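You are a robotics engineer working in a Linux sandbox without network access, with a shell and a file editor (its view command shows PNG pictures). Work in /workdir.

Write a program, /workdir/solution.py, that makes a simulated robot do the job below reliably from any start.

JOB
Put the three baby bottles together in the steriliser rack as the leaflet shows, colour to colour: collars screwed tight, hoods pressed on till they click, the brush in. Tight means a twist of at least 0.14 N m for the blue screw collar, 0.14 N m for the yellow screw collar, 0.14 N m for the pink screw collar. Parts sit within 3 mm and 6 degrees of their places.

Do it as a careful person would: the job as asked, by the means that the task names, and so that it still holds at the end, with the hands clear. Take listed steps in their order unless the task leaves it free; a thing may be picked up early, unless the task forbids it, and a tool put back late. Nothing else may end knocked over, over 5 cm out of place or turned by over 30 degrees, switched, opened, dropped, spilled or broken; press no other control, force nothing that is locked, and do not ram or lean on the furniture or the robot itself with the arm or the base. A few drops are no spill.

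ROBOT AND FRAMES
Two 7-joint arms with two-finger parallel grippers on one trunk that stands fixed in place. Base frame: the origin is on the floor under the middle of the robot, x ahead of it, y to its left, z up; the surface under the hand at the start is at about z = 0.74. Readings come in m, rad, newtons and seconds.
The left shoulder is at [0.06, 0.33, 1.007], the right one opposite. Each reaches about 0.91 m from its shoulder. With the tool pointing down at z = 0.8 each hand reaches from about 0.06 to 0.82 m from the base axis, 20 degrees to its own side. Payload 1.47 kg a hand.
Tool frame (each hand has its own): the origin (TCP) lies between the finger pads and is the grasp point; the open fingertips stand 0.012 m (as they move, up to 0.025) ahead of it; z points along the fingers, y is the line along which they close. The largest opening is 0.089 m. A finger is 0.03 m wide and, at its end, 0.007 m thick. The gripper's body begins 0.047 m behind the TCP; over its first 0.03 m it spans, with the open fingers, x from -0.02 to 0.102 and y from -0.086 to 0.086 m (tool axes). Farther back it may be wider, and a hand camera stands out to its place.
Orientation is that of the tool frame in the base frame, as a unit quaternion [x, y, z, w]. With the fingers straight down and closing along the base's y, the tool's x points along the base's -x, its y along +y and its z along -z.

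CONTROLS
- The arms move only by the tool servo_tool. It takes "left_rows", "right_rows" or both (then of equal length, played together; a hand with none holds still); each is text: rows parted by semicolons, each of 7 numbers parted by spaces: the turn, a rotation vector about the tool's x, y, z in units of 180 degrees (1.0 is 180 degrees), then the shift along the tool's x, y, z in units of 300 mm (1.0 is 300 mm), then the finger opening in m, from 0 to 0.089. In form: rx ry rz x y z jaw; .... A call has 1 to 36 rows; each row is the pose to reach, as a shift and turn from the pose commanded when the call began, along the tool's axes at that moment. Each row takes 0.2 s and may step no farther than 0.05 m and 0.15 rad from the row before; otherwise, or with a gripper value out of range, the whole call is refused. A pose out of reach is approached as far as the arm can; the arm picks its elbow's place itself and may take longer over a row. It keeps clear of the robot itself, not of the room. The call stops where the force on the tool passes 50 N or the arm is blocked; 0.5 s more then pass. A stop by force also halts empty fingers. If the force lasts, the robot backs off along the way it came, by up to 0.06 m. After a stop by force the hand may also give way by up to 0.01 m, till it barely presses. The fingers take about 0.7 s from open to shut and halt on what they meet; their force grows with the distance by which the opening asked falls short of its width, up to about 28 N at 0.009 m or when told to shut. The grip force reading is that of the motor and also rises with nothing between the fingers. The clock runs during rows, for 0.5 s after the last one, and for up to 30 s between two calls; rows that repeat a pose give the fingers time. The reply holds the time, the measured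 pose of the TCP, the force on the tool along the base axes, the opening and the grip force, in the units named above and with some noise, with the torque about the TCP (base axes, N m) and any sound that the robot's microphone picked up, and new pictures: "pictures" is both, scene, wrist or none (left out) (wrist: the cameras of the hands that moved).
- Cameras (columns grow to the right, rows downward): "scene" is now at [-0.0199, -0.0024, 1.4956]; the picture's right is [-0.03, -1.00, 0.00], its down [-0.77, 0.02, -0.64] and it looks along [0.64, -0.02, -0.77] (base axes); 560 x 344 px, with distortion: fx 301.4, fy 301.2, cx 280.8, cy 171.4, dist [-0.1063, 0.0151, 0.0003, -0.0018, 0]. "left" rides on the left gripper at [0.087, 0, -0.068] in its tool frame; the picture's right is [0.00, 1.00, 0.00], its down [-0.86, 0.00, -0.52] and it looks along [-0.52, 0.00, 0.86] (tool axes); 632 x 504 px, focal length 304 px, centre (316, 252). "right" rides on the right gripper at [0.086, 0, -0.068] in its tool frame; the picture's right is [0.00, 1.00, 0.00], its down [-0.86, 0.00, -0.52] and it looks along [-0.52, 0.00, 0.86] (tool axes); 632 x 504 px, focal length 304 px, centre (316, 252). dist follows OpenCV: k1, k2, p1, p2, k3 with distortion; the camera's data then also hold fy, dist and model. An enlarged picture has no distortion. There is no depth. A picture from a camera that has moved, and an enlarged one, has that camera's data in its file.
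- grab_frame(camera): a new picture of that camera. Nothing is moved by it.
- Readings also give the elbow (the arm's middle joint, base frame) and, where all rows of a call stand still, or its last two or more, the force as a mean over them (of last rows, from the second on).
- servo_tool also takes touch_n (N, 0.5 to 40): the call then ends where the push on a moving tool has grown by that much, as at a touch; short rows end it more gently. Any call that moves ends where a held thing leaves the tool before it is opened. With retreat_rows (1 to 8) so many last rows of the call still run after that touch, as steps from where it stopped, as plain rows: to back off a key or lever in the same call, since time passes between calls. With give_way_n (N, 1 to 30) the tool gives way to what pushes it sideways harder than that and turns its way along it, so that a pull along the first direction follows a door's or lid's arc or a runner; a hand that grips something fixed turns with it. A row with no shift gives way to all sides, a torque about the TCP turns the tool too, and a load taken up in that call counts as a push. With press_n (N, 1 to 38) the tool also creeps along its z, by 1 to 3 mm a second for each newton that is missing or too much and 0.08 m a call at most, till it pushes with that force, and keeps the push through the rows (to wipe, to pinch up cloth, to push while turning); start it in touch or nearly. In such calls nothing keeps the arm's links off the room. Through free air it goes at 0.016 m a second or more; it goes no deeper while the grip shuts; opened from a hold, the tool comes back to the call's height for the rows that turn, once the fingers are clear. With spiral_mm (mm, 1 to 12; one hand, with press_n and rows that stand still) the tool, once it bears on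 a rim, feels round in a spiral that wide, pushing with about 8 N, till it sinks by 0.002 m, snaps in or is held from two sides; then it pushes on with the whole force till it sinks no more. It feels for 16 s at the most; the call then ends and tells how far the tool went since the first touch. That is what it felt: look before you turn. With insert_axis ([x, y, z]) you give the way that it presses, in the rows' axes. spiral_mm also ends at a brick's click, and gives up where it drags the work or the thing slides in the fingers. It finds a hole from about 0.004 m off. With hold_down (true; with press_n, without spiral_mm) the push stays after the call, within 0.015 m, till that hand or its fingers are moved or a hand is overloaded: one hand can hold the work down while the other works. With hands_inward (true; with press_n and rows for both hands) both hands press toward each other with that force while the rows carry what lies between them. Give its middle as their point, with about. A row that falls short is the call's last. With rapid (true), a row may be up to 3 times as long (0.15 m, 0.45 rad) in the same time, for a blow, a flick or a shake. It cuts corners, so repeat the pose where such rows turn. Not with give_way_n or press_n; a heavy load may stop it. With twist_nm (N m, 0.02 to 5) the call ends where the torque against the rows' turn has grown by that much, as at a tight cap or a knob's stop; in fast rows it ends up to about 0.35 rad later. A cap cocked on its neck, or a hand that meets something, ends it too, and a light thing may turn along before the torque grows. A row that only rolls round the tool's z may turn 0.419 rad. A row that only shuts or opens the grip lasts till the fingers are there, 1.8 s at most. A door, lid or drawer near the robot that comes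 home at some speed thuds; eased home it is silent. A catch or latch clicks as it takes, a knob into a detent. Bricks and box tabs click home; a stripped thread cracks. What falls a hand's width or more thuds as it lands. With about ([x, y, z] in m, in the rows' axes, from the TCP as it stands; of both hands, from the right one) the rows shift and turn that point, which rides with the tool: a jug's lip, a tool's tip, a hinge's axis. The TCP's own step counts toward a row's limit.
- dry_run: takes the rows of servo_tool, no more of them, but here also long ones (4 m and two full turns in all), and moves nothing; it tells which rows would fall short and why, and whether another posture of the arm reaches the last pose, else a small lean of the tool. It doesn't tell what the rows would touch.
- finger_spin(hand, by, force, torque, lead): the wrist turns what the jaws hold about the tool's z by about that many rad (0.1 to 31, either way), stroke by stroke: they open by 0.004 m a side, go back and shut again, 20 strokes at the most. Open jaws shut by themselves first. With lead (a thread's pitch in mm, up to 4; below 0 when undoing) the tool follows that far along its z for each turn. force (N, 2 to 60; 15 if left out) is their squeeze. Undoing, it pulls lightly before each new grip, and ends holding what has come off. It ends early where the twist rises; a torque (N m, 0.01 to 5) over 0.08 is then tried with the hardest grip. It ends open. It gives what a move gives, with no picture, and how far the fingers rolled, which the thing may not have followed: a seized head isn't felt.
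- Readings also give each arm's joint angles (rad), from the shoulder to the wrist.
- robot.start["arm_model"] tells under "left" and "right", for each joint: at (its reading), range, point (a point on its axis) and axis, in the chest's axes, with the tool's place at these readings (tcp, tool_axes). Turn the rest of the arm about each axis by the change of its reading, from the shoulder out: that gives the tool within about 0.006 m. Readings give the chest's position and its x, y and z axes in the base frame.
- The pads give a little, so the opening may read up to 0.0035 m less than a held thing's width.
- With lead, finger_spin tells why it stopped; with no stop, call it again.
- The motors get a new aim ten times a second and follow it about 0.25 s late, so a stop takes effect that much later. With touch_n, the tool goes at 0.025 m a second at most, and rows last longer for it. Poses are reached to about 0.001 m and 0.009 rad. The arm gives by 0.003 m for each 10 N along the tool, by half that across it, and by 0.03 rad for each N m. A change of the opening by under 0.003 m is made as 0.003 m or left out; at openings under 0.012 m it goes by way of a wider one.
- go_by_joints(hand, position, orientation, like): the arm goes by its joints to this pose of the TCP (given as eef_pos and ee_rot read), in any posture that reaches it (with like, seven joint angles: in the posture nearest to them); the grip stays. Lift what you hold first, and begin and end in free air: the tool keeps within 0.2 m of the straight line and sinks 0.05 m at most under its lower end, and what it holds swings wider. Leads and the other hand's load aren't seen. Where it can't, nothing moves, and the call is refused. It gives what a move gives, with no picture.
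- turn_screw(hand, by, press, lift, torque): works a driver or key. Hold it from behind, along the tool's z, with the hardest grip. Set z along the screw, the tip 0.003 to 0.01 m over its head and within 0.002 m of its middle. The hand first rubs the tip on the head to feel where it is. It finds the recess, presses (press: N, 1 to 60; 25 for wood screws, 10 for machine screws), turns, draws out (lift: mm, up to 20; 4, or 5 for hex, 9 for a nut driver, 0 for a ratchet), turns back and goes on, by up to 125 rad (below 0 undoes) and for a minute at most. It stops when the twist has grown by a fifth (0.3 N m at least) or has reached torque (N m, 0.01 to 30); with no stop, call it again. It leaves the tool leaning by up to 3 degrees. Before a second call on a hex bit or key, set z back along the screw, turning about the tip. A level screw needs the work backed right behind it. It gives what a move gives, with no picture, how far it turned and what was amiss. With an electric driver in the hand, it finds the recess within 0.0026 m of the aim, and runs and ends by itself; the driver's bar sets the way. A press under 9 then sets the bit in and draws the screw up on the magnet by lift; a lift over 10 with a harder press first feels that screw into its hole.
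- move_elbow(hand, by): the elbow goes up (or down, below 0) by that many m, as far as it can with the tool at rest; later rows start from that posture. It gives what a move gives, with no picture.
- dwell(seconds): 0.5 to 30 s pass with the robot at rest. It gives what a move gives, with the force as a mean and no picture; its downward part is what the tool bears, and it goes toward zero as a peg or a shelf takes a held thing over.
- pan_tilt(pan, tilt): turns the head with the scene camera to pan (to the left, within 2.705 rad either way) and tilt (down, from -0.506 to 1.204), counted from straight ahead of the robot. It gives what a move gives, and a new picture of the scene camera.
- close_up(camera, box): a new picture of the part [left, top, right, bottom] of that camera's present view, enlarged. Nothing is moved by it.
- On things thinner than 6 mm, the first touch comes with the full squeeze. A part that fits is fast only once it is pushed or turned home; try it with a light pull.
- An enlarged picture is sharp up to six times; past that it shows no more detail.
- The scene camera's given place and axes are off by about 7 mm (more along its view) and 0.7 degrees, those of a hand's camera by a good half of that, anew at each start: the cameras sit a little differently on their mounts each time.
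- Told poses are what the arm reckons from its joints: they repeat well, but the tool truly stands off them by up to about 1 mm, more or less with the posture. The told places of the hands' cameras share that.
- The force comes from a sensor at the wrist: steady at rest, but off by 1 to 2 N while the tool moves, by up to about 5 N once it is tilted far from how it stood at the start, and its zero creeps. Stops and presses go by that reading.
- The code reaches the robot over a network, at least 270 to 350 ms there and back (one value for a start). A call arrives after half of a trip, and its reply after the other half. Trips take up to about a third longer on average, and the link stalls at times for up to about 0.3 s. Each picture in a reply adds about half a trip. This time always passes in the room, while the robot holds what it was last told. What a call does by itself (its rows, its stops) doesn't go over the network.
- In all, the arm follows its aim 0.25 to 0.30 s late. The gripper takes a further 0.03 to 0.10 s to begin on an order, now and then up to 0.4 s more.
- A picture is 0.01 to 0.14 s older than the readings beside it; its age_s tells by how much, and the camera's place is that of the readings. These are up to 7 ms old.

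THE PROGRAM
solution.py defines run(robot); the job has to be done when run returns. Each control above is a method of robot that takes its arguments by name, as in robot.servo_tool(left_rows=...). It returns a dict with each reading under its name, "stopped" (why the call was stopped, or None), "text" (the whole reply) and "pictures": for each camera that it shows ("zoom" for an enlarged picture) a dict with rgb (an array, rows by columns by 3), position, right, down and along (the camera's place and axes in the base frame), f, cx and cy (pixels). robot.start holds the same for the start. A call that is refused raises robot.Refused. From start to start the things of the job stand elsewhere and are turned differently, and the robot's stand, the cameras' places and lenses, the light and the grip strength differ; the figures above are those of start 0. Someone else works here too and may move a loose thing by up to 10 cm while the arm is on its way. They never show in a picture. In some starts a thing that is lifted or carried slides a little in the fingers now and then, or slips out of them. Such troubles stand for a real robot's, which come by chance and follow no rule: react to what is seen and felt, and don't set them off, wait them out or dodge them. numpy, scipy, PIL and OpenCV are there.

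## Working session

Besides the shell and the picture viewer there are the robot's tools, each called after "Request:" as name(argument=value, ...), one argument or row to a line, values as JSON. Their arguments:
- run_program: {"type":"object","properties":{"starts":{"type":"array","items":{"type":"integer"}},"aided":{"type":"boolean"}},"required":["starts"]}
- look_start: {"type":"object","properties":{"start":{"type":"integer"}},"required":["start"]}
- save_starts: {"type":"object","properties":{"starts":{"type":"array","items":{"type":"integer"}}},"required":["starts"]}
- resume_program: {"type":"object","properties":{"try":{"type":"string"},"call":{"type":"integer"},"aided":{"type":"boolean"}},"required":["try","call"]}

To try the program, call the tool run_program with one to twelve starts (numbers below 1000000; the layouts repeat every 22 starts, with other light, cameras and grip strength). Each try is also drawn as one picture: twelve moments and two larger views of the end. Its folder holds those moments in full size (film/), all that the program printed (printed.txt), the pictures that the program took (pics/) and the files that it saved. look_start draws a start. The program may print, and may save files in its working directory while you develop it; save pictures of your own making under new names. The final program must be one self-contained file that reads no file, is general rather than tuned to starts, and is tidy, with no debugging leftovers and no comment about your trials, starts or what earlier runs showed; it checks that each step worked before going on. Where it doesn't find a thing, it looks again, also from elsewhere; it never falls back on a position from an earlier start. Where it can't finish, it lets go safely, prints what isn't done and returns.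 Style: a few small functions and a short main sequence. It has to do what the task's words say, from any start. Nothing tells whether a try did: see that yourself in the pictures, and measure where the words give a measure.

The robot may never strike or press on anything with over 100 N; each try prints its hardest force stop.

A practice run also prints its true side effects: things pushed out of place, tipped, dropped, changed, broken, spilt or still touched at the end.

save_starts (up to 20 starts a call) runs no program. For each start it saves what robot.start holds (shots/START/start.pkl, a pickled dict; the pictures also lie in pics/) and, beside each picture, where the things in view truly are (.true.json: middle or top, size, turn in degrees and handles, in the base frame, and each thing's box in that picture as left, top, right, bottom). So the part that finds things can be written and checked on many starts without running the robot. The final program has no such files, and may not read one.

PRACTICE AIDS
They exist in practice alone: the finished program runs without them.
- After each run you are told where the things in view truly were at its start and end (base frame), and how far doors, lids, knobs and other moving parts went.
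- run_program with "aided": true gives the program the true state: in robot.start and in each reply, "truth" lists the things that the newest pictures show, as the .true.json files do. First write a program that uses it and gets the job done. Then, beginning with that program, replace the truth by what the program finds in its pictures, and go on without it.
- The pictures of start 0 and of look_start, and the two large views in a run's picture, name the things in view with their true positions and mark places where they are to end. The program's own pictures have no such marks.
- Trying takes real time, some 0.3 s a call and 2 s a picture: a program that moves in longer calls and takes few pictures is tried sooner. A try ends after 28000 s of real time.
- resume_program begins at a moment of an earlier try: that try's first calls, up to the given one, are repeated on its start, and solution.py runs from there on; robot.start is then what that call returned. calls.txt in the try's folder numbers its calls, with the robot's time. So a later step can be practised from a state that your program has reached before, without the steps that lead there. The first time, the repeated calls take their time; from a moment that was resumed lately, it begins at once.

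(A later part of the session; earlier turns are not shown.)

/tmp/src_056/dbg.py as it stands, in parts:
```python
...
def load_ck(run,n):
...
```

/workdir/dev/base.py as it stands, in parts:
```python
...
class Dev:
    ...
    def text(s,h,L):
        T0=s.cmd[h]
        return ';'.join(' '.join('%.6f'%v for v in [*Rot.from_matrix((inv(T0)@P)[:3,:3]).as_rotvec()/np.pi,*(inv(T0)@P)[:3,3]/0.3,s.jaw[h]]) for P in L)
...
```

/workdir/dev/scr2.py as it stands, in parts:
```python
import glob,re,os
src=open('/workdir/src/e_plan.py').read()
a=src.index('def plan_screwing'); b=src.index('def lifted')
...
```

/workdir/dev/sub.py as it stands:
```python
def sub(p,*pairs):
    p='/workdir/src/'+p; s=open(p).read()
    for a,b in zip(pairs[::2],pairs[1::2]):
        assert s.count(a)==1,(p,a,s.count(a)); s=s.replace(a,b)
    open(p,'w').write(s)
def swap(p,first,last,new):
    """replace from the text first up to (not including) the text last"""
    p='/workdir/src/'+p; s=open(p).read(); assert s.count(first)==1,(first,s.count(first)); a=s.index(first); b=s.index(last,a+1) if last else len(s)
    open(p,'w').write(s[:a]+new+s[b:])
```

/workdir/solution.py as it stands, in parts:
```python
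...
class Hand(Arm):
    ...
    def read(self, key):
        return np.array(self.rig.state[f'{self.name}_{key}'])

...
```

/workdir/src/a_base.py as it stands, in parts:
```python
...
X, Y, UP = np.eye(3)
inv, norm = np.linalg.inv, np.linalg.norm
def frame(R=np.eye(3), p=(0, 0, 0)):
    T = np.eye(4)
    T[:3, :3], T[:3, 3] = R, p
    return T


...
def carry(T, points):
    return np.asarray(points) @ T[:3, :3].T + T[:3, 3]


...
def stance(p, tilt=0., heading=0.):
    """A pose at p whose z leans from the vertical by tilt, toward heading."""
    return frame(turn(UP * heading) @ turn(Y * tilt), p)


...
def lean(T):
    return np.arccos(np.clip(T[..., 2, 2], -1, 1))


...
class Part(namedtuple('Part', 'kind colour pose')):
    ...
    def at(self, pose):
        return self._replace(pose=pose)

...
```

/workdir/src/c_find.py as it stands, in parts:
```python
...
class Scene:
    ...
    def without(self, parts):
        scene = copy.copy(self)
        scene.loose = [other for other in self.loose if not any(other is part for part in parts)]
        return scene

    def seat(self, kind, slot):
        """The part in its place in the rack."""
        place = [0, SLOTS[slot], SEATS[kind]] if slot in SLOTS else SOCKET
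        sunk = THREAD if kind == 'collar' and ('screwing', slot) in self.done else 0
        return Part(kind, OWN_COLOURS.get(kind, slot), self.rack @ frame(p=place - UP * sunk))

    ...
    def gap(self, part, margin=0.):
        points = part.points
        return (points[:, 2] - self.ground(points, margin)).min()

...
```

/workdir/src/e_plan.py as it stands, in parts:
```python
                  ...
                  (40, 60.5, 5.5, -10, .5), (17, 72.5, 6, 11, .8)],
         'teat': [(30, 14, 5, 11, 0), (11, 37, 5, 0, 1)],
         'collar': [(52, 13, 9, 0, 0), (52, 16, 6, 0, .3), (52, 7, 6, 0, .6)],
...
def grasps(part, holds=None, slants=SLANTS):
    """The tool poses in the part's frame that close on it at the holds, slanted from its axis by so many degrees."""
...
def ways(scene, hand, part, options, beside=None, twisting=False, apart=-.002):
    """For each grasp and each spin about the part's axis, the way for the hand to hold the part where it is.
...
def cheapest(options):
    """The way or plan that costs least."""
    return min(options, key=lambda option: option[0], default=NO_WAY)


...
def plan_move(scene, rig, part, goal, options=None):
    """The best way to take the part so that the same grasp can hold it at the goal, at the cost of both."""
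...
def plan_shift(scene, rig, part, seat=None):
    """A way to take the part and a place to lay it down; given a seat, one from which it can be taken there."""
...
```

```bash
cd /workdir; ./t3 064_start148 204 256 170; ./t3 060_start126 169 185 170
```

```text
#204 {pic,l7} p=[0.5425,-0.0413,1.0427] F=[-0.6,0.0,-0.3] w=0.0399 
 fit313 teat n=1 was=0.41 score=0.58 d=[-1.1 0.8 -0.5] rot=0.1 err=[-0.8 0.2 -0.5] tilt 0.1/0
 fit314 teat n=1 was=0.41 score=0.58 d=[-1.8 1.3 -2.4] rot=1.6 err=[-1.5 0.7 -2.4] tilt 1.6/0
 == teat blue #204
#205 go_by {left} p=[0.785,0.3999,0.9013] F=[-0.1,0.2,0.4] w=0.0399 
#206 {pic,l2} p=[0.785,0.3998,0.901] F=[-0.2,-0.3,0.2] w=0.0399 
 fit315 teat n=1 was=0.71 score=0.80 d=[4.4 1.9 3.3] rot=10.5 err=[5.1 0.4 5.1] tilt 30.1/22
#207 {pic,l3,T6} p=[0.794,0.4024,0.8661] F=[-0.3,-0.5,0.3] w=0.0399 left hand out of reach,approached as far as the arm can: row 2 (row 2: the arm is stretched; short by 
 fit316 teat n=2 was=0.80 score=0.81 d=[ 0.1 -0.4 0.2] rot=1.9 err=[5.2 0. 5.3] tilt 29.8/22
#208 {l2,T6} p=[0.793,0.4021,0.8627] F=[-0.3,0.2,0.3] w=0.0399 left hand out of reach,approached as far as the arm can: row 1 (row 1: the arm is stretched; short by 0.043
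 TROUBLE the fingers cannot get at the teat
#209 {l1} p=[0.7929,0.4021,0.8626] F=[-0.3,0.2,0.2] w=0.05 
#210 {pic,l7} p=[0.79,0.4021,0.8821] F=[-0.2,-0.2,-0.1] w=0.05 left hand out of reach,approached as far as the arm can: row 2 (row 2: the arm is stretched; short by 0.02 
#211 {pic,l5} p=[0.7878,0.4018,0.8914] F=[-0.8,0.0,0.4] w=0.05 left hand out of reach,approached as far as the arm can: row 1 (row 1: the arm is stretched; short by 0.011
#212 go_by {left} p=[0.2995,0.4622,1.06] F=[-0.6,0.1,0.2] w=0.05 
 fit317 teat n=4 was=0.75 score=0.89 d=[-1.2 0.1 2.5] rot=0.1 err=[-0.1 -0. 2.5] tilt 0.1/0
 fit318 teat n=4 was=0.75 score=0.90 d=[-1.5 -0. 2.4] rot=1.3 err=[-0.5 -0.2 2.4] tilt 1.3/0
 fit319 teat n=4 was=0.37 score=0.81 d=[-1.5 -2.2 1.3] rot=0.2 err=[-0.9 -0.4 1.3] tilt 0.2/0
 fit320 teat n=4 was=0.37 score=0.82 d=[-1.8 -2.2 1.5] rot=1.3 err=[-1.1 -0.4 1.5] tilt 1.3/0
 fit321 vent n=4 was=0.86 score=0.92 d=[ 0.1 -0.1 1.8] rot=0.0 err=[ 0.4 -0.2 1.8] tilt 0.0/0
 fit322 vent n=4 was=0.86 score=0.92 d=[0.5 0. 1.9] rot=1.0 err=[ 0.8 -0.1 1.9] tilt 1.0/0
 survey #218 rack [0.5427 0.0538 0.76 ] 7 loose; 9 done
 == teat blue #218
#219 go_by {right} p=[0.2996,-0.3581,1.0599] F=[0.0,0.2,-0.3] w=0.0887 
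#220 go_by {left} p=[0.7725,0.4355,0.9105] F=[0.0,-0.2,0.1] w=0.0887 
#221 {pic,l2} p=[0.7724,0.4352,0.9108] F=[-0.1,0.1,0.2] w=0.0213 
 fit323 teat n=1 was=0.38 score=0.78 d=[-1.4 1.5 -0.1] rot=4.0 err=[-0.6 0. 1. ] tilt 24.1/22
#222 {pic,l3,T6} p=[0.7865,0.4232,0.841] F=[-0.7,-0.2,0.4] w=0.0213 
 fit324 teat n=2 was=0.83 score=0.85 d=[-0. -0.1 0.3] rot=1.7 err=[-0.7 -0.1 1.2] tilt 25.6/22
#223 {l2,T6} p=[0.8011,0.4053,0.7994] F=[-0.2,0.2,0.8] w=0.0213 
#224 {l1} p=[0.8017,0.4065,0.8012] F=[1.6,1.4,3.3] w=0.0083 
#225 {pic,l4} p=[0.8005,0.4057,0.8496] F=[-0.4,-0.1,0.3] w=0.0083 
 fit325 held teat n=1 was=0.37 score=0.66 d=[ 5. -3.3 -4.4] rot=5.0 err=[ 5.2 -3. -3.9] tilt 21.4/22
 way left cost=0.7 w=0.011 slant=40 tilt=40 p=[0.3922 0.3834 0.7963]
#226 {l2} p=[0.7704,0.3988,0.9228] F=[-1.3,0.2,-1.1] w=0.0083 
#227 go_by {left} p=[0.4316,0.4152,0.9251] F=[-0.7,0.3,-0.3] w=0.0083 
#228 {pic,l2,T6} p=[0.4319,0.4153,0.8974] F=[-0.7,0.0,0.5] w=0.0083 
 fit329 held teat n=1 was=0.64 score=0.69 d=[0.3 0.1 0.2] rot=0.1 err=[-4.1 -5. -2.6] tilt 0.1/0
#229 {l3,T6} p=[0.3912,0.3826,0.816] F=[-0.7,0.2,-0.4] w=0.0083 
#230 {l1,T6} p=[0.3922,0.3834,0.7939] F=[-0.9,-0.3,0.6] w=0.0083 stopped in row 1: TOUCH
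#231 {l1} p=[0.3922,0.3833,0.7938] F=[-0.7,-0.3,-0.2] w=0.0213 
#232 {pic,l7} p=[0.4313,0.4152,0.8955] F=[-0.6,-0.4,0.2] w=0.0213 
 TROUBLE the teat had to be moved first
#233 go_by {left} p=[0.2996,0.4619,1.0596] F=[-0.3,0.0,0.2] w=0.0213 
 fit333 teat n=4 was=0.72 score=0.77 d=[-0.3 -0. 0.8] rot=0.1 err=[-0.1 -0. 0.8] tilt 0.1/0
 fit334 teat n=4 was=0.72 score=0.78 d=[-0.4 -0.2 0.9] rot=0.9 err=[-0.2 -0.2 0.9] tilt 0.9/0
 fit335 teat n=3 was=0.42 score=0.77 d=[-1. -2.4 1. ] rot=0.1 err=[-1.2 -0.4 1. ] tilt 0.1/0
 fit336 teat n=3 was=0.42 score=0.76 d=[-0.9 -2.4 1. ] rot=0.6 err=[-1.1 -0.4 1. ] tilt 0.6/0
 fit337 vent n=4 was=0.74 score=0.90 d=[0.8 0.1 1.9] rot=0.1 err=[0.2 0.1 1.9] tilt 0.1/0
 fit338 vent n=4 was=0.74 score=0.90 d=[ 0.8 -0.3 2. ] rot=1.3 err=[ 0.2 -0.3 2. ] tilt 1.3/0
 survey #239 rack [0.5418 0.054 0.76 ] 7 loose; 9 done
 == teat blue #239
 way left cost=1.0 w=0.030 slant=0 tilt=0 p=[0.3818 0.3777 0.7716]
#240 go_by {right} p=[0.3001,-0.3583,1.0605] F=[0.1,0.5,0.1] w=0.0887 
#241 go_by {left} p=[0.382,0.3786,0.892] F=[0.3,0.0,0.2] w=0.0887 
#242 {pic,l2} p=[0.3821,0.3781,0.8917] F=[-0.2,-0.2,-0.1] w=0.0396 
 fit339 teat n=1 was=0.50 score=0.59 d=[ 0.5 -0.5 0. ] rot=0.0 err=[-0.8 0.1 -2. ] tilt 0.3/0
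#243 {pic,l3,T6} p=[0.3823,0.3772,0.8162] F=[-0.4,-0.6,0.0] w=0.0396 
 fit340 teat n=2 was=0.62 score=0.65 d=[-0.1 -0.4 0. ] rot=0.0 err=[-0.9 -0.2 -2. ] tilt 0.3/0
#244 {l2,T6} p=[0.3831,0.3772,0.774] F=[-0.7,-0.4,-0.2] w=0.0396 
#245 {l1} p=[0.3839,0.3773,0.774] F=[-0.6,-0.3,0.3] w=0.0207 
#246 {pic,l4} p=[0.3837,0.3773,0.8237] F=[-0.3,-0.3,0.1] w=0.0207 
 fit341 held teat n=1 was=0.39 score=0.59 d=[-0.7 -0.2 1.1] rot=0.0 err=[ 0.6 -0.1 0.9] tilt 0.4/0
 way left cost=0.1 w=0.030 slant=0 tilt=0 p=[0.5424 0.1487 0.9088]
#247 {l1} p=[0.3834,0.377,0.8486] F=[-0.1,-0.1,0.2] w=0.0207 
#248 go_by {left} p=[0.5432,0.1487,1.0065] F=[-0.4,-0.2,0.0] w=0.0207 
#249 {pic,l2,T6} p=[0.543,0.149,1.0063] F=[-0.5,-0.3,-0.2] w=0.0207 
 fit345 held teat n=1 was=0.71 score=0.72 d=[-0.2 -0. -0.3] rot=0.0 err=[-0.3 0.3 0.2] tilt 0.1/0
 fit349 yellow bottle n=1 was=0.48 score=0.65 d=[ 0.1 -0.5 1.2] rot=0.0 err=[-0.1 0.5 1.2] tilt 0.0/0
#250 {pic,l3,T6} p=[0.5434,0.1485,0.9321] F=[-0.6,0.0,0.3] w=0.0207 
 fit350 held teat n=1 was=0.66 score=0.66 d=[ 0.5 -0.1 0.4] rot=0.1 err=[ 0.6 -0.3 1.4] tilt 0.1/0
 fit354 yellow bottle n=2 was=0.32 score=0.62 d=[-0.6 -1.2 1.6] rot=0.0 err=[-0.2 0.3 1.6] tilt 0.0/0
#251 {l1,T6} p=[0.5424,0.1483,0.931] F=[-0.5,0.2,-0.4] w=0.0207 
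#252 {l1,T6} p=[0.5428,0.1493,0.9228] F=[-0.3,-0.8,0.3] w=0.0207 stopped in row 1: TOUCH
#253 {l1} p=[0.5428,0.1493,0.9227] F=[-0.1,-0.8,-0.3] w=0.0399 
#254 {pic,l7} p=[0.5431,0.1494,1.0424] F=[-0.6,0.0,0.3] w=0.0399 
 fit355 teat n=1 was=0.46 score=0.55 d=[ 1.7 -1.5 2.9] rot=0.1 err=[ 1.2 -0.1 2.9] tilt 0.1/0
 fit356 teat n=1 was=0.46 score=0.59 d=[ 2. -2. 3.7] rot=2.1 err=[ 1.5 -0.6 3.7] tilt 2.1/0
 == collar yellow #254
 way right cost=0.9 w=0.052 slant=0 tilt=0 p=[ 0.6117 -0.1586 0.7847]
#255 go_by {left} p=[0.2998,0.4616,1.0599] F=[-0.3,0.0,0.3] w=0.0399 
#256 go_by {right} p=[0.6114,-0.1584,0.9039] F=[0.3,0.0,0.1] w=0.0887 
#169 {pic,l7} p=[0.5424,-0.0423,1.0428] F=[-0.3,-0.2,-0.2] w=0.04 
 fit165 teat n=1 was=0.53 score=0.62 d=[-0.9 0. 0. ] rot=0.1 err=[-1.2 1.2 0. ] tilt 0.1/0
 fit166 teat n=1 was=0.53 score=0.66 d=[-0.4 -0.9 1.9] rot=1.9 err=[-0.7 0.3 1.9] tilt 1.9/0
 == teat blue #169
 way left cost=2.2 w=0.030 slant=45 tilt=29 p=[0.7942 0.4047 0.7818]
#170 go_by {left} p=[0.7696,0.434,0.8922] F=[0.2,-1.1,-0.1] w=0.04 
#171 {pic,l2} p=[0.7696,0.4337,0.8922] F=[-0.2,-1.0,0.0] w=0.04 
 fit167 teat n=1 was=0.44 score=0.81 d=[ 1.9 0.3 -0.3] rot=5.5 err=[ 0.3 -0.3 0.4] tilt 26.2/22
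#172 {pic,l3,T6} p=[0.7868,0.4195,0.8225] F=[-0.2,-0.9,0.1] w=0.04 
 fit168 teat n=2 was=0.86 score=0.87 d=[-0.3 0. 0.3] rot=1.9 err=[ 0. -0.2 0.6] tilt 24.5/22
#173 {l2,T6} p=[0.7975,0.404,0.7817] F=[-0.4,-1.3,0.1] w=0.04 
#174 {l1} p=[0.7973,0.4042,0.7813] F=[-0.4,-0.9,0.0] w=0.0207 
#175 {pic,l4} p=[0.798,0.4042,0.8314] F=[-0.4,-1.1,0.1] w=0.0207 
 fit169 held teat n=1 was=0.50 score=0.63 d=[-1.6 0.9 0.5] rot=0.3 err=[-1.1 1.1 1.5] tilt 24.2/23
 way left cost=0.8 w=0.030 slant=45 tilt=45 p=[0.5473 0.1532 0.9096]
#176 {l2} p=[0.7799,0.4002,0.8814] F=[-0.3,-1.1,-0.2] w=0.0207 
#177 go_by {left} p=[0.5685,0.1765,0.9944] F=[1.8,0.2,1.2] w=0.0207 
#178 {pic,l2} p=[0.5687,0.1767,0.9944] F=[1.8,0.1,0.9] w=0.0207 
 fit173 held teat n=1 was=0.58 score=0.61 d=[-0.4 -0.6 -0.4] rot=0.1 err=[-0. 0.1 0.4] tilt 0.2/2
 fit177 yellow bottle n=1 was=0.53 score=0.79 d=[0.7 1. 2.4] rot=0.0 err=[0.6 1.2 2.4] tilt 0.0/0
#179 {pic,l3,T6} p=[0.5482,0.154,0.9331] F=[1.8,0.3,0.9] w=0.0207 
 fit178 held teat n=1 was=0.75 score=0.75 d=[-0.1 -0.1 0. ] rot=0.1 err=[0.3 0.4 0.1] tilt 0.3/2
 fit182 yellow bottle n=2 was=0.52 score=0.73 d=[0.5 0.3 1.5] rot=0.0 err=[0.3 0.7 1.5] tilt 0.0/0
#180 {l1,T6} p=[0.5483,0.1541,0.933] F=[1.9,0.4,0.9] w=0.0207 
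#181 {l1,T6} p=[0.5486,0.1537,0.9232] F=[1.9,0.1,1.6] w=0.0207 stopped in row 1: TOUCH
#182 {l1} p=[0.5478,0.1536,0.9234] F=[1.6,0.2,1.1] w=0.04 
#183 {pic,l7} p=[0.5856,0.1959,1.0198] F=[1.8,0.0,1.1] w=0.04 
 fit183 teat n=1 was=0.60 score=0.80 d=[-0.4 0.9 0.6] rot=0.0 err=[-0.2 -0.1 0.6] tilt 0.0/0
 fit184 teat n=1 was=0.60 score=0.80 d=[-0.1 1.1 0.9] rot=0.4 err=[0.1 0.2 0.9] tilt 0.4/0
 == collar yellow #183
 way right cost=0.9 w=0.052 slant=0 tilt=0 p=[ 0.6106 -0.1605 0.7845]
#184 go_by {left} p=[0.2996,0.4641,1.0598] F=[0.0,-0.2,-0.1] w=0.04 
#185 go_by {right} p=[0.6106,-0.1601,0.9046] F=[-0.4,-0.4,0.1] w=0.0274 
```

```bash
cd /workdir; src/py <<'E'
sc,rig=load_ck('064_start148',204)
part=[p for p in sc.loose if p.kind=='teat'][0]
print(part.middle,np.degrees(lean(part.pose)), carry(inv(sc.board),part.middle))
G=grasps(part)
print([(round(g.width*1000),round(180-np.degrees(lean(g.pose))),round(g.cost,1)) for g in G])
why(sc,rig.hands[0],part,G)
for row in ways(sc,rig.hands[0],part,G,apart=.001):
    w=cheapest(row)
    if w.cost<np.inf: print(round(w.grasp.width*1000),round(180-np.degrees(lean(w.grasp.pose))),round(w.grasp.cost,1),round(w.cost,1),np.round(w.joints,2))
w=plan_move(sc,rig,part,sc.seat('teat','blue')); print('direct',w.cost,w.grasp.width,180-np.degrees(lean(w.grasp.pose)))
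w,g=plan_shift(sc,rig,part,sc.seat('teat','blue')); print('shift',w.cost,w.grasp.width,180-np.degrees(lean(w.grasp.pose)),g.middle)
E
```

```text
[0.7987 0.3995 0.7688] 20.208862937390478 [0.1807 0.3475 0.0168]
[(30, 0, np.float64(0.0)), (30, 15, np.float64(1.0)), (30, 15, np.float64(1.0)), (30, 30, np.float64(22.4)), (30, 30, np.float64(2.0)), (30, 45, np.float64(22.4)), (30, 45, np.float64(22.0)), (30, 60, np.float64(22.4)), (30, 60, np.float64(22.0)), (30, 75, np.float64(22.4)), (30, 75, np.float64(22.0)), (30, 90, np.float64(22.0)), (30, 90, np.float64(22.0)), (30, 105, np.float64(22.0)), (30, 105, np.float64(22.0)), (30, 120, np.float64(22.0)), (30, 120, np.float64(22.4)), (30, 97, np.float64(22.0)), (30, 97, np.float64(22.0)), (11, 0, np.float64(21.0)), (11, 15, np.float64(22.0)), (11, 15, np.float64(22.0)), (11, 30, np.float64(23.4)), (11, 30, np.float64(23.0)), (11, 45, np.float64(23.4)), (11, 45, np.float64(23.0))]
l 30 h34    0 top rrrrrrrrrrrrrrrrrrrrrrrr
l 30 h34   15 top rrrrrrrrrrrrrrrrrrrrrrrr
l 30 h34   15 bot rrrrrrrrrrrrrrrrrrrrrrrr
l 30 h34   30 top r6967rrrxxxrrrrrrrrrrrrr
l 30 h34   30 bot rrrrrrrrxxxr_____rrrrrrr
l 30 h33   45 top 699866rrxxxrrrrrrrrrrrr7
l 30 h33   45 bot 6hxxx5r_____________rrr7
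l 30 h32   60 top 8999876xxxx______r____r7
l 30 h32   60 bot 5xxx___________________7
l 30 h29   75 top 9xxxx43x_______________A
l 30 h25   90 top x_x____________________A
l 11 h57    0 top rrrrrrrrrrrrrrrrrrrrrrrr
l 11 h56   15 top rrrrrrrrrrrrrrrrrrrrrrrr
l 11 h56   15 bot rrrrrrrrrrrrrrrrrrrrrrrr
l 11 h54   30 top r999hrrrxxxrrrrrrrrrrrrr
l 11 h54   30 bot rrrrrrrrxxxrrrrrrrrrrrrr
l 11 h51   45 top 999999rrxxxrrrrrrrrrrrr9
l 11 h51   45 bot 9rrr99rrxx_________rrrr9
30 30 22.4 22.8 [-0.1   1.09  0.01  0.94  0.02  0.94 -0.15]
30 45 22.4 22.7 [-0.13  0.9   0.04  1.41  0.07  0.41 -0.21]
30 45 22.0 23.2 [-0.15  1.03 -0.09  1.11  0.7   0.86  2.04]
30 60 22.4 23.5 [-0.41  0.96  0.29  1.37  0.81  0.55 -1.4 ]
30 60 22.0 23.6 [-0.2   0.94 -0.02  1.34  1.11  0.68  1.63]
30 75 22.4 24.1 [-0.62  1.01  0.55  1.46  1.16  0.43 -1.89]
11 30 23.4 23.8 [-0.1   1.08  0.01  0.91  0.02  0.99 -0.14]
11 45 23.4 23.7 [-0.13  0.86  0.04  1.41  0.08  0.44 -0.21]
11 45 23.0 23.8 [-0.15  1.01 -0.09  1.1   0.68  0.89  2.06]
direct 45.70933869386785 0.03 30.0
shift 47.51069146222398 0.03 30.0 [0.378 0.372 0.761]
```

```bash
cd /workdir; cat > dev/far_teat.py <<'E'
import sys
sc,rig=load_ck('064_start148',204)
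p0=[p for p in sc.loose if p.kind=='teat'][0]
head=np.arctan2(*p0.pose[1::-1,2]); print('heading',np.degrees(head))
rng=np.random.default_rng(SEED)
for k in range(6):
    tilt,dh,d=rng.uniform(15,32),rng.normal(0,12),rng.normal(0,.002,3)
    part=p0.at(stance(p0.middle+d,np.radians(tilt),head+np.radians(dh))@frame(p=-UP*.021))
    s=sc.without([p0]); s.loose.append(part)
    G=grasps(part); takes=[cheapest(r) for r in ways(s,rig.hands[0],part,G,apart=.001)]
    t=' '.join(f"{w.grasp.width*1000:.0f}/{180-np.degrees(lean(w.grasp.pose)):.0f}:{w.cost:.1f}" for w in takes if w.cost<np.inf)
    w,g=plan_shift(s,rig,part,s.seat('teat','blue'))
    print(f'tilt {tilt:.0f} dh {dh:.0f} d {np.round(d*1000,1)} gap {s.gap(part)*1000:.1f} -> ', 'NONE' if not g else f"w{w.grasp.width*1000:.0f} s{180-np.degrees(lean(w.grasp.pose)):.0f} to {np.degrees(lean(g.pose)):.0f} cost {w.cost:.1f}",' | ',t,flush=True)
E
nproc; for s in 1 2 3 4; do (echo "SEED=$s"; cat dev/far_teat.py) | OMP_NUM_THREADS=1 src/py > /tmp/ft$s.txt 2>&1 & done; wait; cat /tmp/ft?.txt
```

```text
2
heading -2.0963860420281324
tilt 24 dh 10 d [ 0.7 -2.6  1.8] gap 3.8 ->  w11 s45 to 0 cost 47.6  |  30/45:22.6 30/45:22.9 30/60:23.2 30/60:23.2 30/75:24.1 11/45:23.6 11/45:23.8
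tilt 22 dh -6 d [1.2 0.7 0.6] gap 2.8 ->  w11 s45 to 0 cost 47.5  |  30/30:22.9 30/45:22.7 30/45:23.1 30/60:23.3 30/60:23.0 30/75:24.0 11/30:24.1 11/45:23.6 11/45:23.8
tilt 28 dh 7 d [-1.5 -0.3 -1. ] gap 0.4 ->  w11 s45 to 0 cost 47.7  |  30/45:22.7 30/45:23.1 30/60:23.2 30/60:23.2 30/75:24.1 11/45:23.6 11/45:24.0
tilt 23 dh 0 d [-0.6 -1.6 -0.5] gap 1.6 ->  w11 s45 to 0 cost 47.5  |  30/30:23.2 30/45:22.6 30/45:23.2 30/60:23.5 30/60:23.2 30/75:24.0 11/45:23.6 11/45:23.8
tilt 28 dh -3 d [ 2.6  2.  -5.4] gap -4.0 ->  w30 s45 to 0 cost 47.8  |  30/45:22.6 30/45:24.5 30/60:23.3 30/60:23.6 30/75:24.6 30/90:24.9 11/45:23.6 11/45:24.3
tilt 27 dh -2 d [-0.8  0.4  0.4] gap 1.9 ->  w30 s45 to 0 cost 47.9  |  30/45:22.6 30/45:23.4 30/60:23.1 30/60:23.1 30/75:23.8 30/90:24.9 11/45:23.6 11/45:24.2
heading -2.0963860420281324
tilt 19 dh -6 d [-0.8 -4.9  3.6] gap 5.7 ->  w30 s30 to 0 cost 47.3  |  30/30:22.5 30/45:22.7 30/45:22.9 30/60:23.4 30/60:23.1 30/75:24.0 11/30:23.6 11/45:23.7 11/45:23.8
tilt 27 dh -4 d [ 1.5  0.6 -1.1] gap 0.3 ->  w30 s45 to 0 cost 47.8  |  30/45:22.6 30/45:23.7 30/60:23.0 30/60:23.2 30/75:23.9 30/90:24.3 11/45:23.6 11/45:24.2
tilt 25 dh -4 d [-0.7 -1.6  0.9] gap 2.7 ->  w11 s45 to 0 cost 47.6  |  30/45:22.7 30/45:23.1 30/60:23.2 30/60:23.1 30/75:23.9 30/90:25.4 11/45:23.6 11/45:23.9
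tilt 26 dh 7 d [-1.2  0.3 -1.8] gap -0.1 ->  w11 s45 to 0 cost 47.6  |  30/45:22.8 30/45:23.3 30/60:23.4 30/60:23.3 30/75:24.3 11/45:23.6 11/45:23.8
tilt 21 dh 2 d [ 0.7  0.8 -2. ] gap 0.4 ->  w30 s30 to 0 cost 47.5  |  30/30:22.8 30/45:22.7 30/45:23.5 30/60:23.6 30/60:23.7 30/75:24.4 11/30:23.9 11/45:23.7 11/45:23.8
tilt 31 dh 25 d [-3.3 -3.5 -3. ] gap -2.0 ->  w30 s45 to 0 cost 48.4  |  30/45:23.2 30/45:24.2 30/60:23.7 30/60:23.7 30/75:24.2 30/90:24.6 11/45:23.5
heading -2.0963860420281324
tilt 16 dh -31 d [ 0.8 -1.1 -0.9] gap -1.1 ->  w30 s30 to 0 cost 6.9  |  30/30:22.7 30/30:3.7 30/45:23.4 30/45:23.9 30/60:24.3 30/60:24.1 30/75:25.4 11/30:23.5 11/30:23.8 11/45:23.8 11/45:23.7
tilt 22 dh -24 d [-0.5 -1.7  6.6] gap 8.3 ->  w30 s30 to 0 cost 47.3  |  30/30:22.6 30/45:22.7 30/45:22.7 30/60:23.2 30/60:22.9 30/75:23.8 11/30:23.7 11/45:23.7 11/45:23.7
tilt 22 dh -4 d [-0.6 -1.3 -2.1] gap 0.2 ->  w11 s45 to 0 cost 47.5  |  30/30:23.1 30/45:22.8 30/45:23.4 30/60:23.6 30/60:23.6 30/75:24.2 11/30:23.9 11/45:23.7 11/45:23.8
tilt 31 dh 6 d [-0.5  1.9 -0.4] gap 0.6 ->  w30 s45 to 0 cost 47.9  |  30/45:22.7 30/60:22.8 30/60:23.2 30/75:23.7 11/45:23.5
tilt 15 dh 19 d [ 1.1 -1.  -0.4] gap 0.1 ->  w30 s30 to 0 cost 6.6  |  30/30:22.6 30/30:3.5 30/45:23.0 30/45:23.1 30/60:23.8 30/75:24.5 11/30:23.5 11/30:24.1 11/45:23.9 11/45:23.8
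tilt 25 dh 23 d [-0.5 -0.5  2. ] gap 3.8 ->  w11 s45 to 0 cost 47.5  |  30/45:22.7 30/45:23.0 30/60:23.3 30/60:23.1 30/75:23.8 11/45:23.6 11/45:23.8
heading -2.0963860420281324
tilt 31 dh -2 d [ 3.3  1.3 -3.3] gap -2.3 ->  w30 s45 to 0 cost 47.7  |  30/45:22.5 30/60:23.0 30/60:23.6 30/75:24.1 30/90:24.4 30/97:25.8 11/45:23.5
tilt 21 dh -7 d [ 0.3 -3.2  0.5] gap 2.8 ->  w30 s30 to 0 cost 47.5  |  30/30:22.7 30/45:22.7 30/45:23.2 30/60:23.5 30/60:23.1 30/75:24.0 11/30:23.8 11/45:23.7 11/45:23.8
tilt 30 dh 19 d [ 0.6  1.  -3. ] gap -1.9 ->  w30 s45 to 0 cost 47.9  |  30/45:22.7 30/45:24.5 30/60:23.3 30/60:24.3 30/75:24.1 30/90:25.8 11/45:23.5
tilt 21 dh -23 d [ 2.2 -0.7 -1.8] gap 0.6 ->  w11 s45 to 0 cost 47.4  |  30/30:22.7 30/45:22.8 30/45:23.5 30/60:23.8 30/60:23.3 30/75:24.4 11/30:23.6 11/45:23.7 11/45:23.7
tilt 27 dh -8 d [ 0.8 -0.2  3. ] gap 4.4 ->  w11 s45 to 0 cost 47.7  |  30/45:22.6 30/45:22.9 30/60:23.0 30/60:22.9 30/75:23.7 11/45:23.6 11/45:24.0
tilt 23 dh -0 d [-1.8  1.6 -4.2] gap -2.3 ->  w11 s45 to 0 cost 47.5  |  30/30:23.6 30/45:22.8 30/45:23.7 30/60:23.8 30/60:23.9 30/75:24.5 11/45:23.6 11/45:23.8
```

```bash
cd /workdir; python3 - <<'E'
import json,glob,os,re
from PIL import Image, ImageDraw
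for s in (1001,1002,1007,1008,1009):
    d=f'runs/065_start{s}/pics'
    L={int(f[:3]) for f in os.listdir(d) if f.endswith('left.png')}; R={int(f[:3]) for f in os.listdir(d) if f.endswith('right.png')}
    seq=sorted(L|R); print(s,' '.join(f"{n}{'B' if n in L and n in R else 'l' if n in L else 'r'}" for n in seq))
E
```

```text
1001 0B 1B 2B 4B 5B 7B 8B 13l 16l 20l 24l 25l 31l 34l 35l 40l 44l 45l 51l 55r 57r 61r 65r 66r 72r 74r 77r 81r 84r 86r 91r 95l 96l 100l 103l 104l 109l 111l 113l 118l 121l 122l 126l 129l 130l 135l 137l 138l 144l 146l 148l 151l 154l 155l 160l 162l 163l 169l 171B 172B 173B 175B 176B 177B 181l 182l 185l 188l 189l 194l 196l 197l 201l 204l 205l 209l 212l 213l 216l 219l 220l 225l 227l 228l 231l 234l 235l 240l 242l 243l 246l 250l 251l 255l 257l 258l 262l 265l 266l 270l 272l 273l 277l 280l 281l 285l 289r 290r 294l 295l 334l 337r 341r 342r 346l 347l 385l 388r 391r 392r 396l 397l 436l 439r 444r 446r 449r 452r 453r 457r 460l 461l 464l 468l 469l 473l 475l 476l 479l 481l 482l 486l 489l 490l 493l 495l 496l 499l 501l 502l 505l 507B 508B 510B 511B 512B 513B
1002 0B 1B 2B 4B 5B 7B 8B 13r 14r 18r 22r 24r 30r 33r 35r 39r 43r 45r 51r 53r 56r 60r 64r 65r 70r 73r 74r 78r 82r 83r 88r 92l 93l 97l 101l 102l 107l 109l 110l 116l 119l 120l 123l 127l 128l 132l 136r 137r 143r 145r 146r 150r 153r 154r 159r 162l 163l 169l 171B 172B 173B 174B 176B 177B 181r 182r 185r 188r 189r 194r 197l 198l 202l 205l 206l 210l 213l 214l 216l 218B 219B 220B 221B 222B 224B 227l 228l 232l 235l 236l 240l 242l 243l 247l 251l 252l 256l 260l 261l 264l 267l 268l 273l 275l 276l 279l 282l 283l 288l 291r 292r 295r 298r 299r 304r 307l 308l 312r 313r 350r 353l 357l 358l 362r 363r 402r 405l 410r 411r 415l 416l 456l 459r 463r 464r 467r 471r 472r 476r 479l 480l 483l 486l 487l 492l 494l 495l 498l 501l 502l 506l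 508l 509l 512l 515r 517r 520r 522r 523r 526r 528B 529B 530B 531B 532B 533B
1007 0B 1B 2B 4B 5B 7B 8B 13r 16r 20r 24r 26r 32r 36l 38l 42l 46l 47l 53l 54l 60l 64r 66r 70r 74r 75r 80r 83r 85r 89r 92r 93r 98r 102l 103l 106l 110l 111l 116l 118l 119l 125l 128l 129l 132l 136l 137l 141l 144l 145l 150l 153l 154l 157l 160l 161l 166l 168l 169l 175l 177l 178l 182l 185l 186l 191l 193l 194l 197l 201l 202l 206l 208l 209l 212l 214B 215B 216B 217B 218B 219B 223l 224l 227l 230l 231l 236l 239r 240r 243r 246r 247r 252r 255l 256l 259l 263l 264l 268l 270l 271l 275l 278l 279l 283l 287r 288r 292l 293l 331l 334r 338r 339r 343l 344l 384l 387r 390r 391r 395l 396l 434l 437r 441l 442l 446l 449l 450l 454l 456l 457l 460l 463l 464l 469l 471l 472l 475l 477l 478l 482l 484l 485l 489l 491l 492l 495l 497l 498l 501l 503B 504B 505B 506B 507B 508B
1008 0B 1B 2B 4B 5B 7B 8B 13r 16r 20r 24r 25r 31r 35r 36r 40r 45r 46r 52r 56r 57r 61r 65r 66r 72r 74r 76r 80r 84r 85r 90r 94l 95l 99l 102l 103l 108l 110l 111l 117l 120l 121l 124l 128l 129l 133l 136l 137l 143l 145l 146l 150l 153l 154l 159l 161l 162l 168l 170l 171l 174l 178l 179l 183l 186l 187l 189l 191B 192B 193B 195B 196B 197B 201l 202l 205l 208l 209l 214l 217r 218r 221r 225r 226r 230r 232r 233r 237r 240r 241r 245r 249l 250l 253l 256l 257l 262l 264l 265l 268l 271l 272l 277l 280r 281r 285l 286l 326l 329r 332r 333r 337l 338l 377l 380r 384r 385r 389l 390l 429l 432r 435r 436r 439r 442r 443r 447r 451l 452l 455l 458l 459l 463l 465l 466l 469l 471l 472l 477l 479l 480l 483l 485l 486l 489l 491l 492l 495l 498B 499B 500B 501B 502B 503B
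1009 0B 1B 2B 4B 5B 7B 8B 13r 16r 20r 24r 25r 31r 32r 38r 39r 45r 46r 52r 55r 57r 61r 65r 66r 72r 74r 77r 80r 84r 85r 90r 93r 95r 99r 102r 104r 109r 113l 114l 118l 121l 122l 127l 129l 130l 136l 139l 140l 143l 148l 149l 153l 157r 158r 164r 167l 168l 172l 175l 176l 181l 183l 184l 189l 192l 193l 196l 199l 200l 205l 207l 208l 211l 215l 216l 220l 224l 225l 227l 229B 230B 231B 232B 234B 235B 238l 239l 243l 246l 247l 251l 254r 256r 259r 262r 263r 267r 271l 272l 275l 278l 279l 284l 286l 287l 290l 293l 294l 299l 302r 303r 308l 309l 347l 350r 353r 354r 358l 359l 398l 401r 405r 406r 410l 411l 450l 453r 456r 457r 460r 463r 464r 468r 472l 473l 476l 479l 480l 484l 488l 489l 492l 497l 501l 503B 504B 505B 506B 507B 508B 512l 513l 516l 519l 520l 524l 527l 528l 531l 533l 534l 538l 540l 541l 544l 546B 547B 548B 549B 550B 551B
```

```bash
cd /workdir; python3 - <<'E'
import json
from PIL import Image, ImageDraw
rows=[(1002,['213','214','216']),(1007,['208','209','212']),(1008,['186','187','189']),(1009,['224','225','227'])]
W,H=505,403
im=Image.new('RGB',(W*3,H*4))
for r,(s,names) in enumerate(rows):
  for i,n in enumerate(names):
    p=f'runs/065_start{s}/pics/{n}_left.png'
    a=Image.open(p).convert('RGB').resize((W,H))
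    j=json.load(open(p.replace('.png','.json')))
    ImageDraw.Draw(a).text((4,4),f'{s} {n} '+str([round(x,3) for x in j['position']]),fill=(255,255,0))
    im.paste(a,(i*W,r*H))
im.save('/tmp/mteat.png')
E
```

```text
(no output)
```

View /tmp/mteat.png

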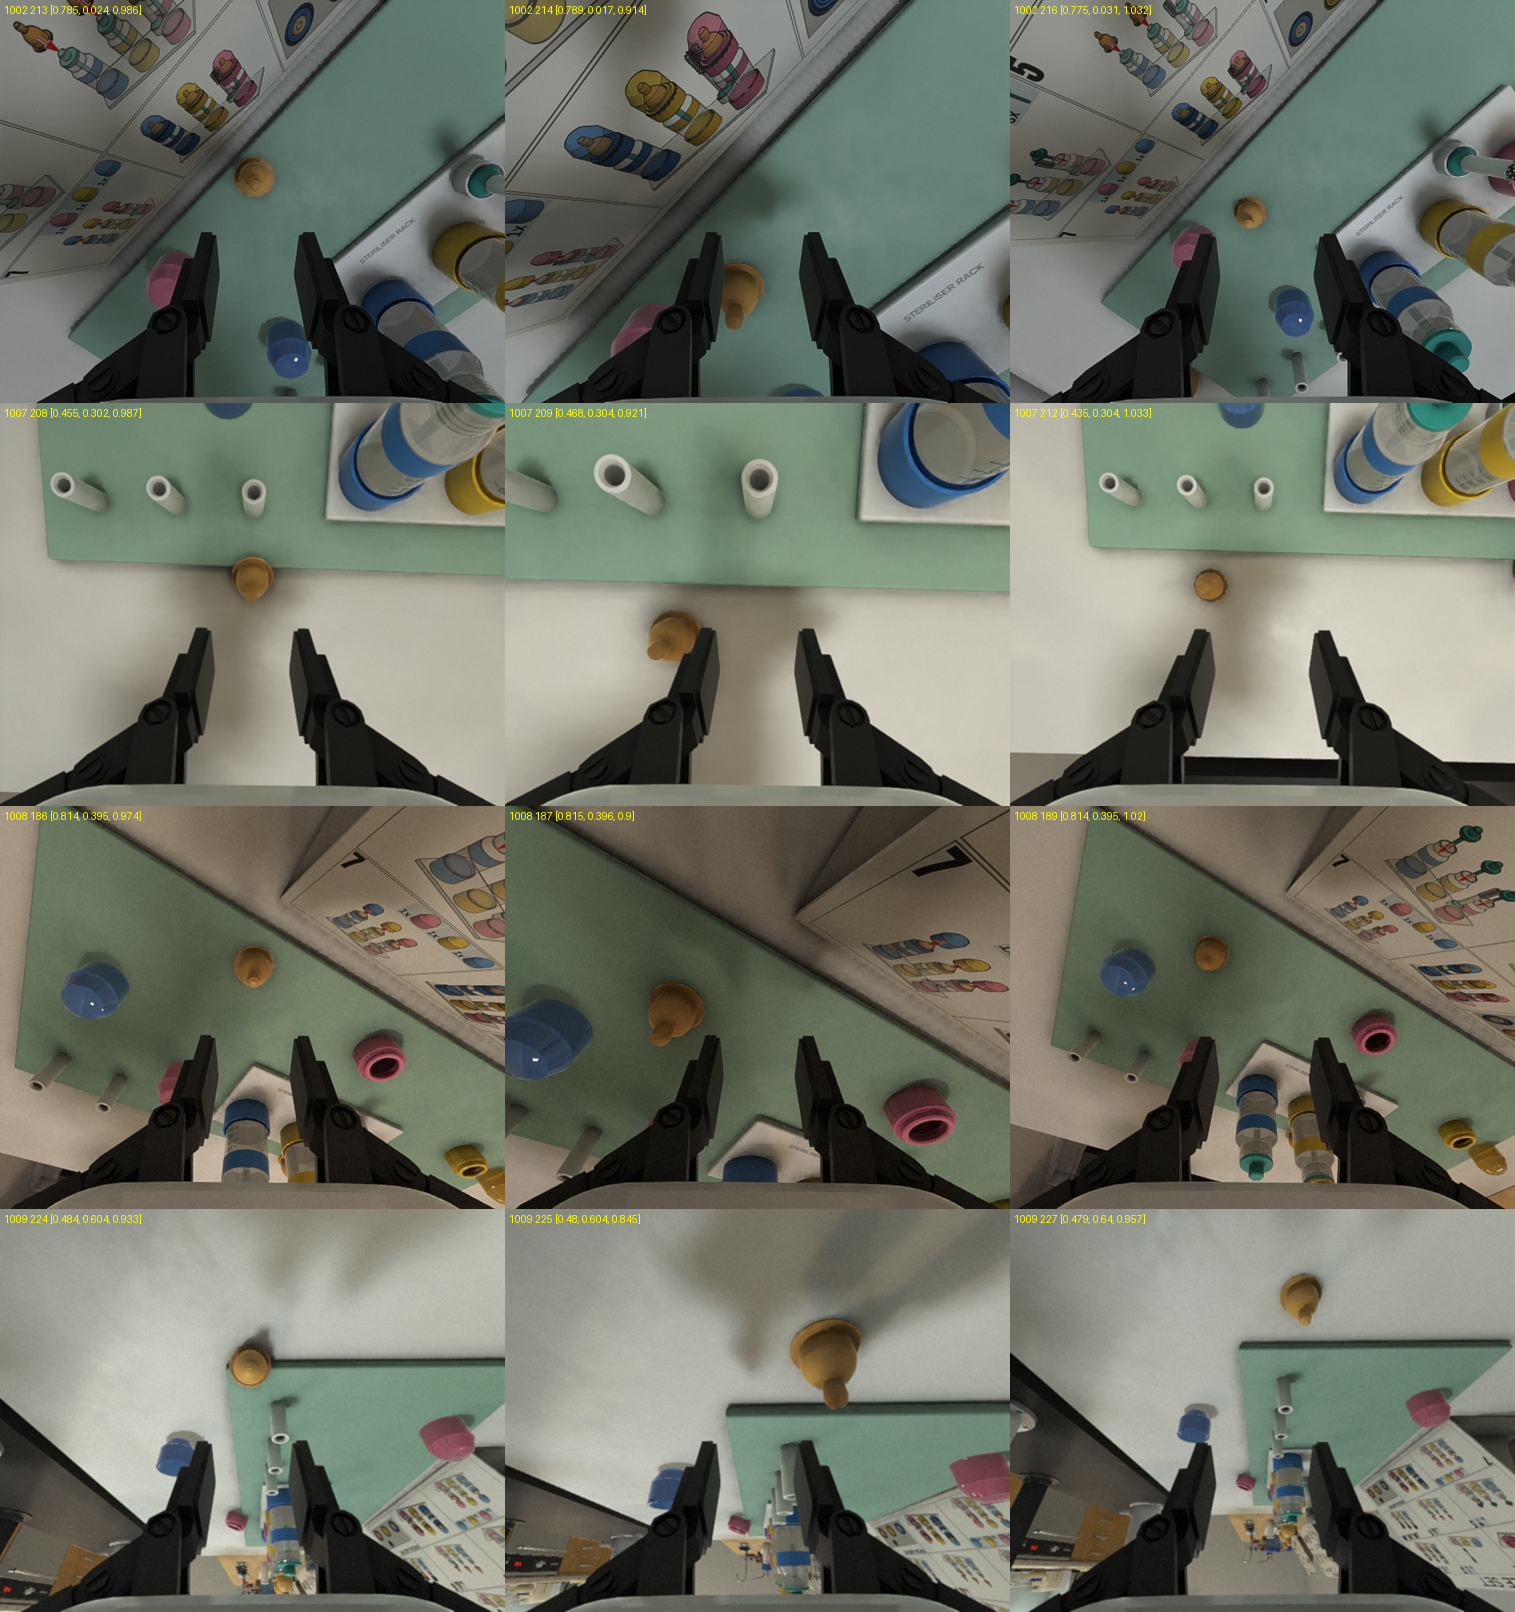

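```bash
cd /workdir; cp solution.py /tmp/solution_065.py; cp -r src /tmp/src_065; grep -H "way .*w=0.011" runs/06*/trace.txt | cut -c1-120; echo; for d in runs/06[34]*; do awk -v d=$d '/== teat/{t=1; l=""} t&&/way [lr]/{l=$0} /TROUBLE the teat had to be moved/{print d, l}' $d/trace.txt | tr -s ' ' | cut -c1-130; done
python3 - <<'E'
exec(open('/workdir/dev/sub.py').read())
sub('e_plan.py',"'teat': [(30, 14, 5, 11, 0), (11, 37, 5, 0, 1)],","'teat': [(30, 14, 5, 11, 0), (11, 37, 5, 0, 6)],")
E
diff -r src /tmp/src_065; for s in 1 2; do (echo "SEED=$s"; cat dev/far_teat.py) | OMP_NUM_THREADS=1 src/py > /tmp/ft$s.txt 2>&1 & done; wait; cat /tmp/ft[12].txt | cut -c1-90
```

```text
runs/060_start124/trace.txt:      way left cost=0.4 w=0.011 slant=28 tilt=28 p=[0.6393 0.4884 0.81  ] q=[-0.41  0.81 -0.
runs/064_start148/trace.txt:      way left cost=0.7 w=0.011 slant=40 tilt=40 p=[0.3922 0.3834 0.7963] q=[-0.32  0.37  0.

runs/063_start145 way left cost=2.3 w=0.030 slant=45 tilt=45 p=[0.6379 0.3165 0.7842] q=[ 0.44 0.78 -0.2 1.59 -0.69 1.12 2.24]
runs/063_start146 way left cost=2.3 w=0.030 slant=46 tilt=46 p=[0.6352 0.4821 0.7841] q=[-0.67 0.82 0.21 1.53 0.7 1.12 -2.21]
runs/064_start148 way left cost=0.7 w=0.011 slant=40 tilt=40 p=[0.3922 0.3834 0.7963] q=[-0.32 0.37 0. 2.13 0.24 1.31 0.23]
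runs/064_start152 way left cost=2.0 w=0.030 slant=44 tilt=44 p=[0.6363 0.3829 0.7854] q=[-0.51 0.73 0.21 1.67 0.75 1.03 -2.21]
runs/064_start167 way left cost=2.0 w=0.030 slant=45 tilt=45 p=[0.6336 0.3326 0.7855] q=[-0.43 0.65 0.22 1.83 0.9 0.89 -2.2 ]
runs/064_start168 way left cost=1.3 w=0.030 slant=44 tilt=44 p=[0.6345 0.4838 0.7895] q=[-0.67 0.78 0.21 1.58 0.72 1.07 -2.18]
runs/064_start177 way left cost=1.6 w=0.030 slant=45 tilt=45 p=[0.6351 0.383 0.7857] q=[-0.44 0.68 0.12 1.75 0.9 1. 0.9 ]
diff -r src/e_plan.py /tmp/src_065/e_plan.py
9c9
<          'teat': [(30, 14, 5, 11, 0), (11, 37, 5, 0, 6)],
---
>          'teat': [(30, 14, 5, 11, 0), (11, 37, 5, 0, 1)],
heading -2.0963860420281324
tilt 24 dh 10 d [ 0.7 -2.6  1.8] gap 3.8 ->  w30 s45 to 0 cost 47.8  |  30/45:22.6 30/45:2
tilt 22 dh -6 d [1.2 0.7 0.6] gap 2.8 ->  w30 s30 to 0 cost 47.6  |  30/30:22.9 30/45:22.7
tilt 28 dh 7 d [-1.5 -0.3 -1. ] gap 0.4 ->  w30 s45 to 0 cost 47.9  |  30/45:22.7 30/45:23
tilt 23 dh 0 d [-0.6 -1.6 -0.5] gap 1.6 ->  w30 s45 to 0 cost 47.8  |  30/30:23.2 30/45:22
tilt 28 dh -3 d [ 2.6  2.  -5.4] gap -4.0 ->  w30 s45 to 0 cost 47.8  |  30/45:22.6 30/45:
tilt 27 dh -2 d [-0.8  0.4  0.4] gap 1.9 ->  w30 s45 to 0 cost 47.9  |  30/45:22.6 30/45:2
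heading -2.0963860420281324
tilt 19 dh -6 d [-0.8 -4.9  3.6] gap 5.7 ->  w30 s30 to 0 cost 47.3  |  30/30:22.5 30/45:2
tilt 27 dh -4 d [ 1.5  0.6 -1.1] gap 0.3 ->  w30 s45 to 0 cost 47.8  |  30/45:22.6 30/45:2
tilt 25 dh -4 d [-0.7 -1.6  0.9] gap 2.7 ->  w30 s45 to 0 cost 47.9  |  30/45:22.7 30/45:2
tilt 26 dh 7 d [-1.2  0.3 -1.8] gap -0.1 ->  w30 s45 to 0 cost 48.0  |  30/45:22.8 30/45:2
tilt 21 dh 2 d [ 0.7  0.8 -2. ] gap 0.4 ->  w30 s30 to 0 cost 47.5  |  30/30:22.8 30/45:22
tilt 31 dh 25 d [-3.3 -3.5 -3. ] gap -2.0 ->  w30 s45 to 0 cost 48.4  |  30/45:23.2 30/45:
```

```bash
cd /workdir; src/build; diff solution.py /tmp/solution_065.py
```

```text
1574 lines
920c920
<          'teat': [(30, 14, 5, 11, 0), (11, 37, 5, 0, 6)],
---
>          'teat': [(30, 14, 5, 11, 0), (11, 37, 5, 0, 1)],
```

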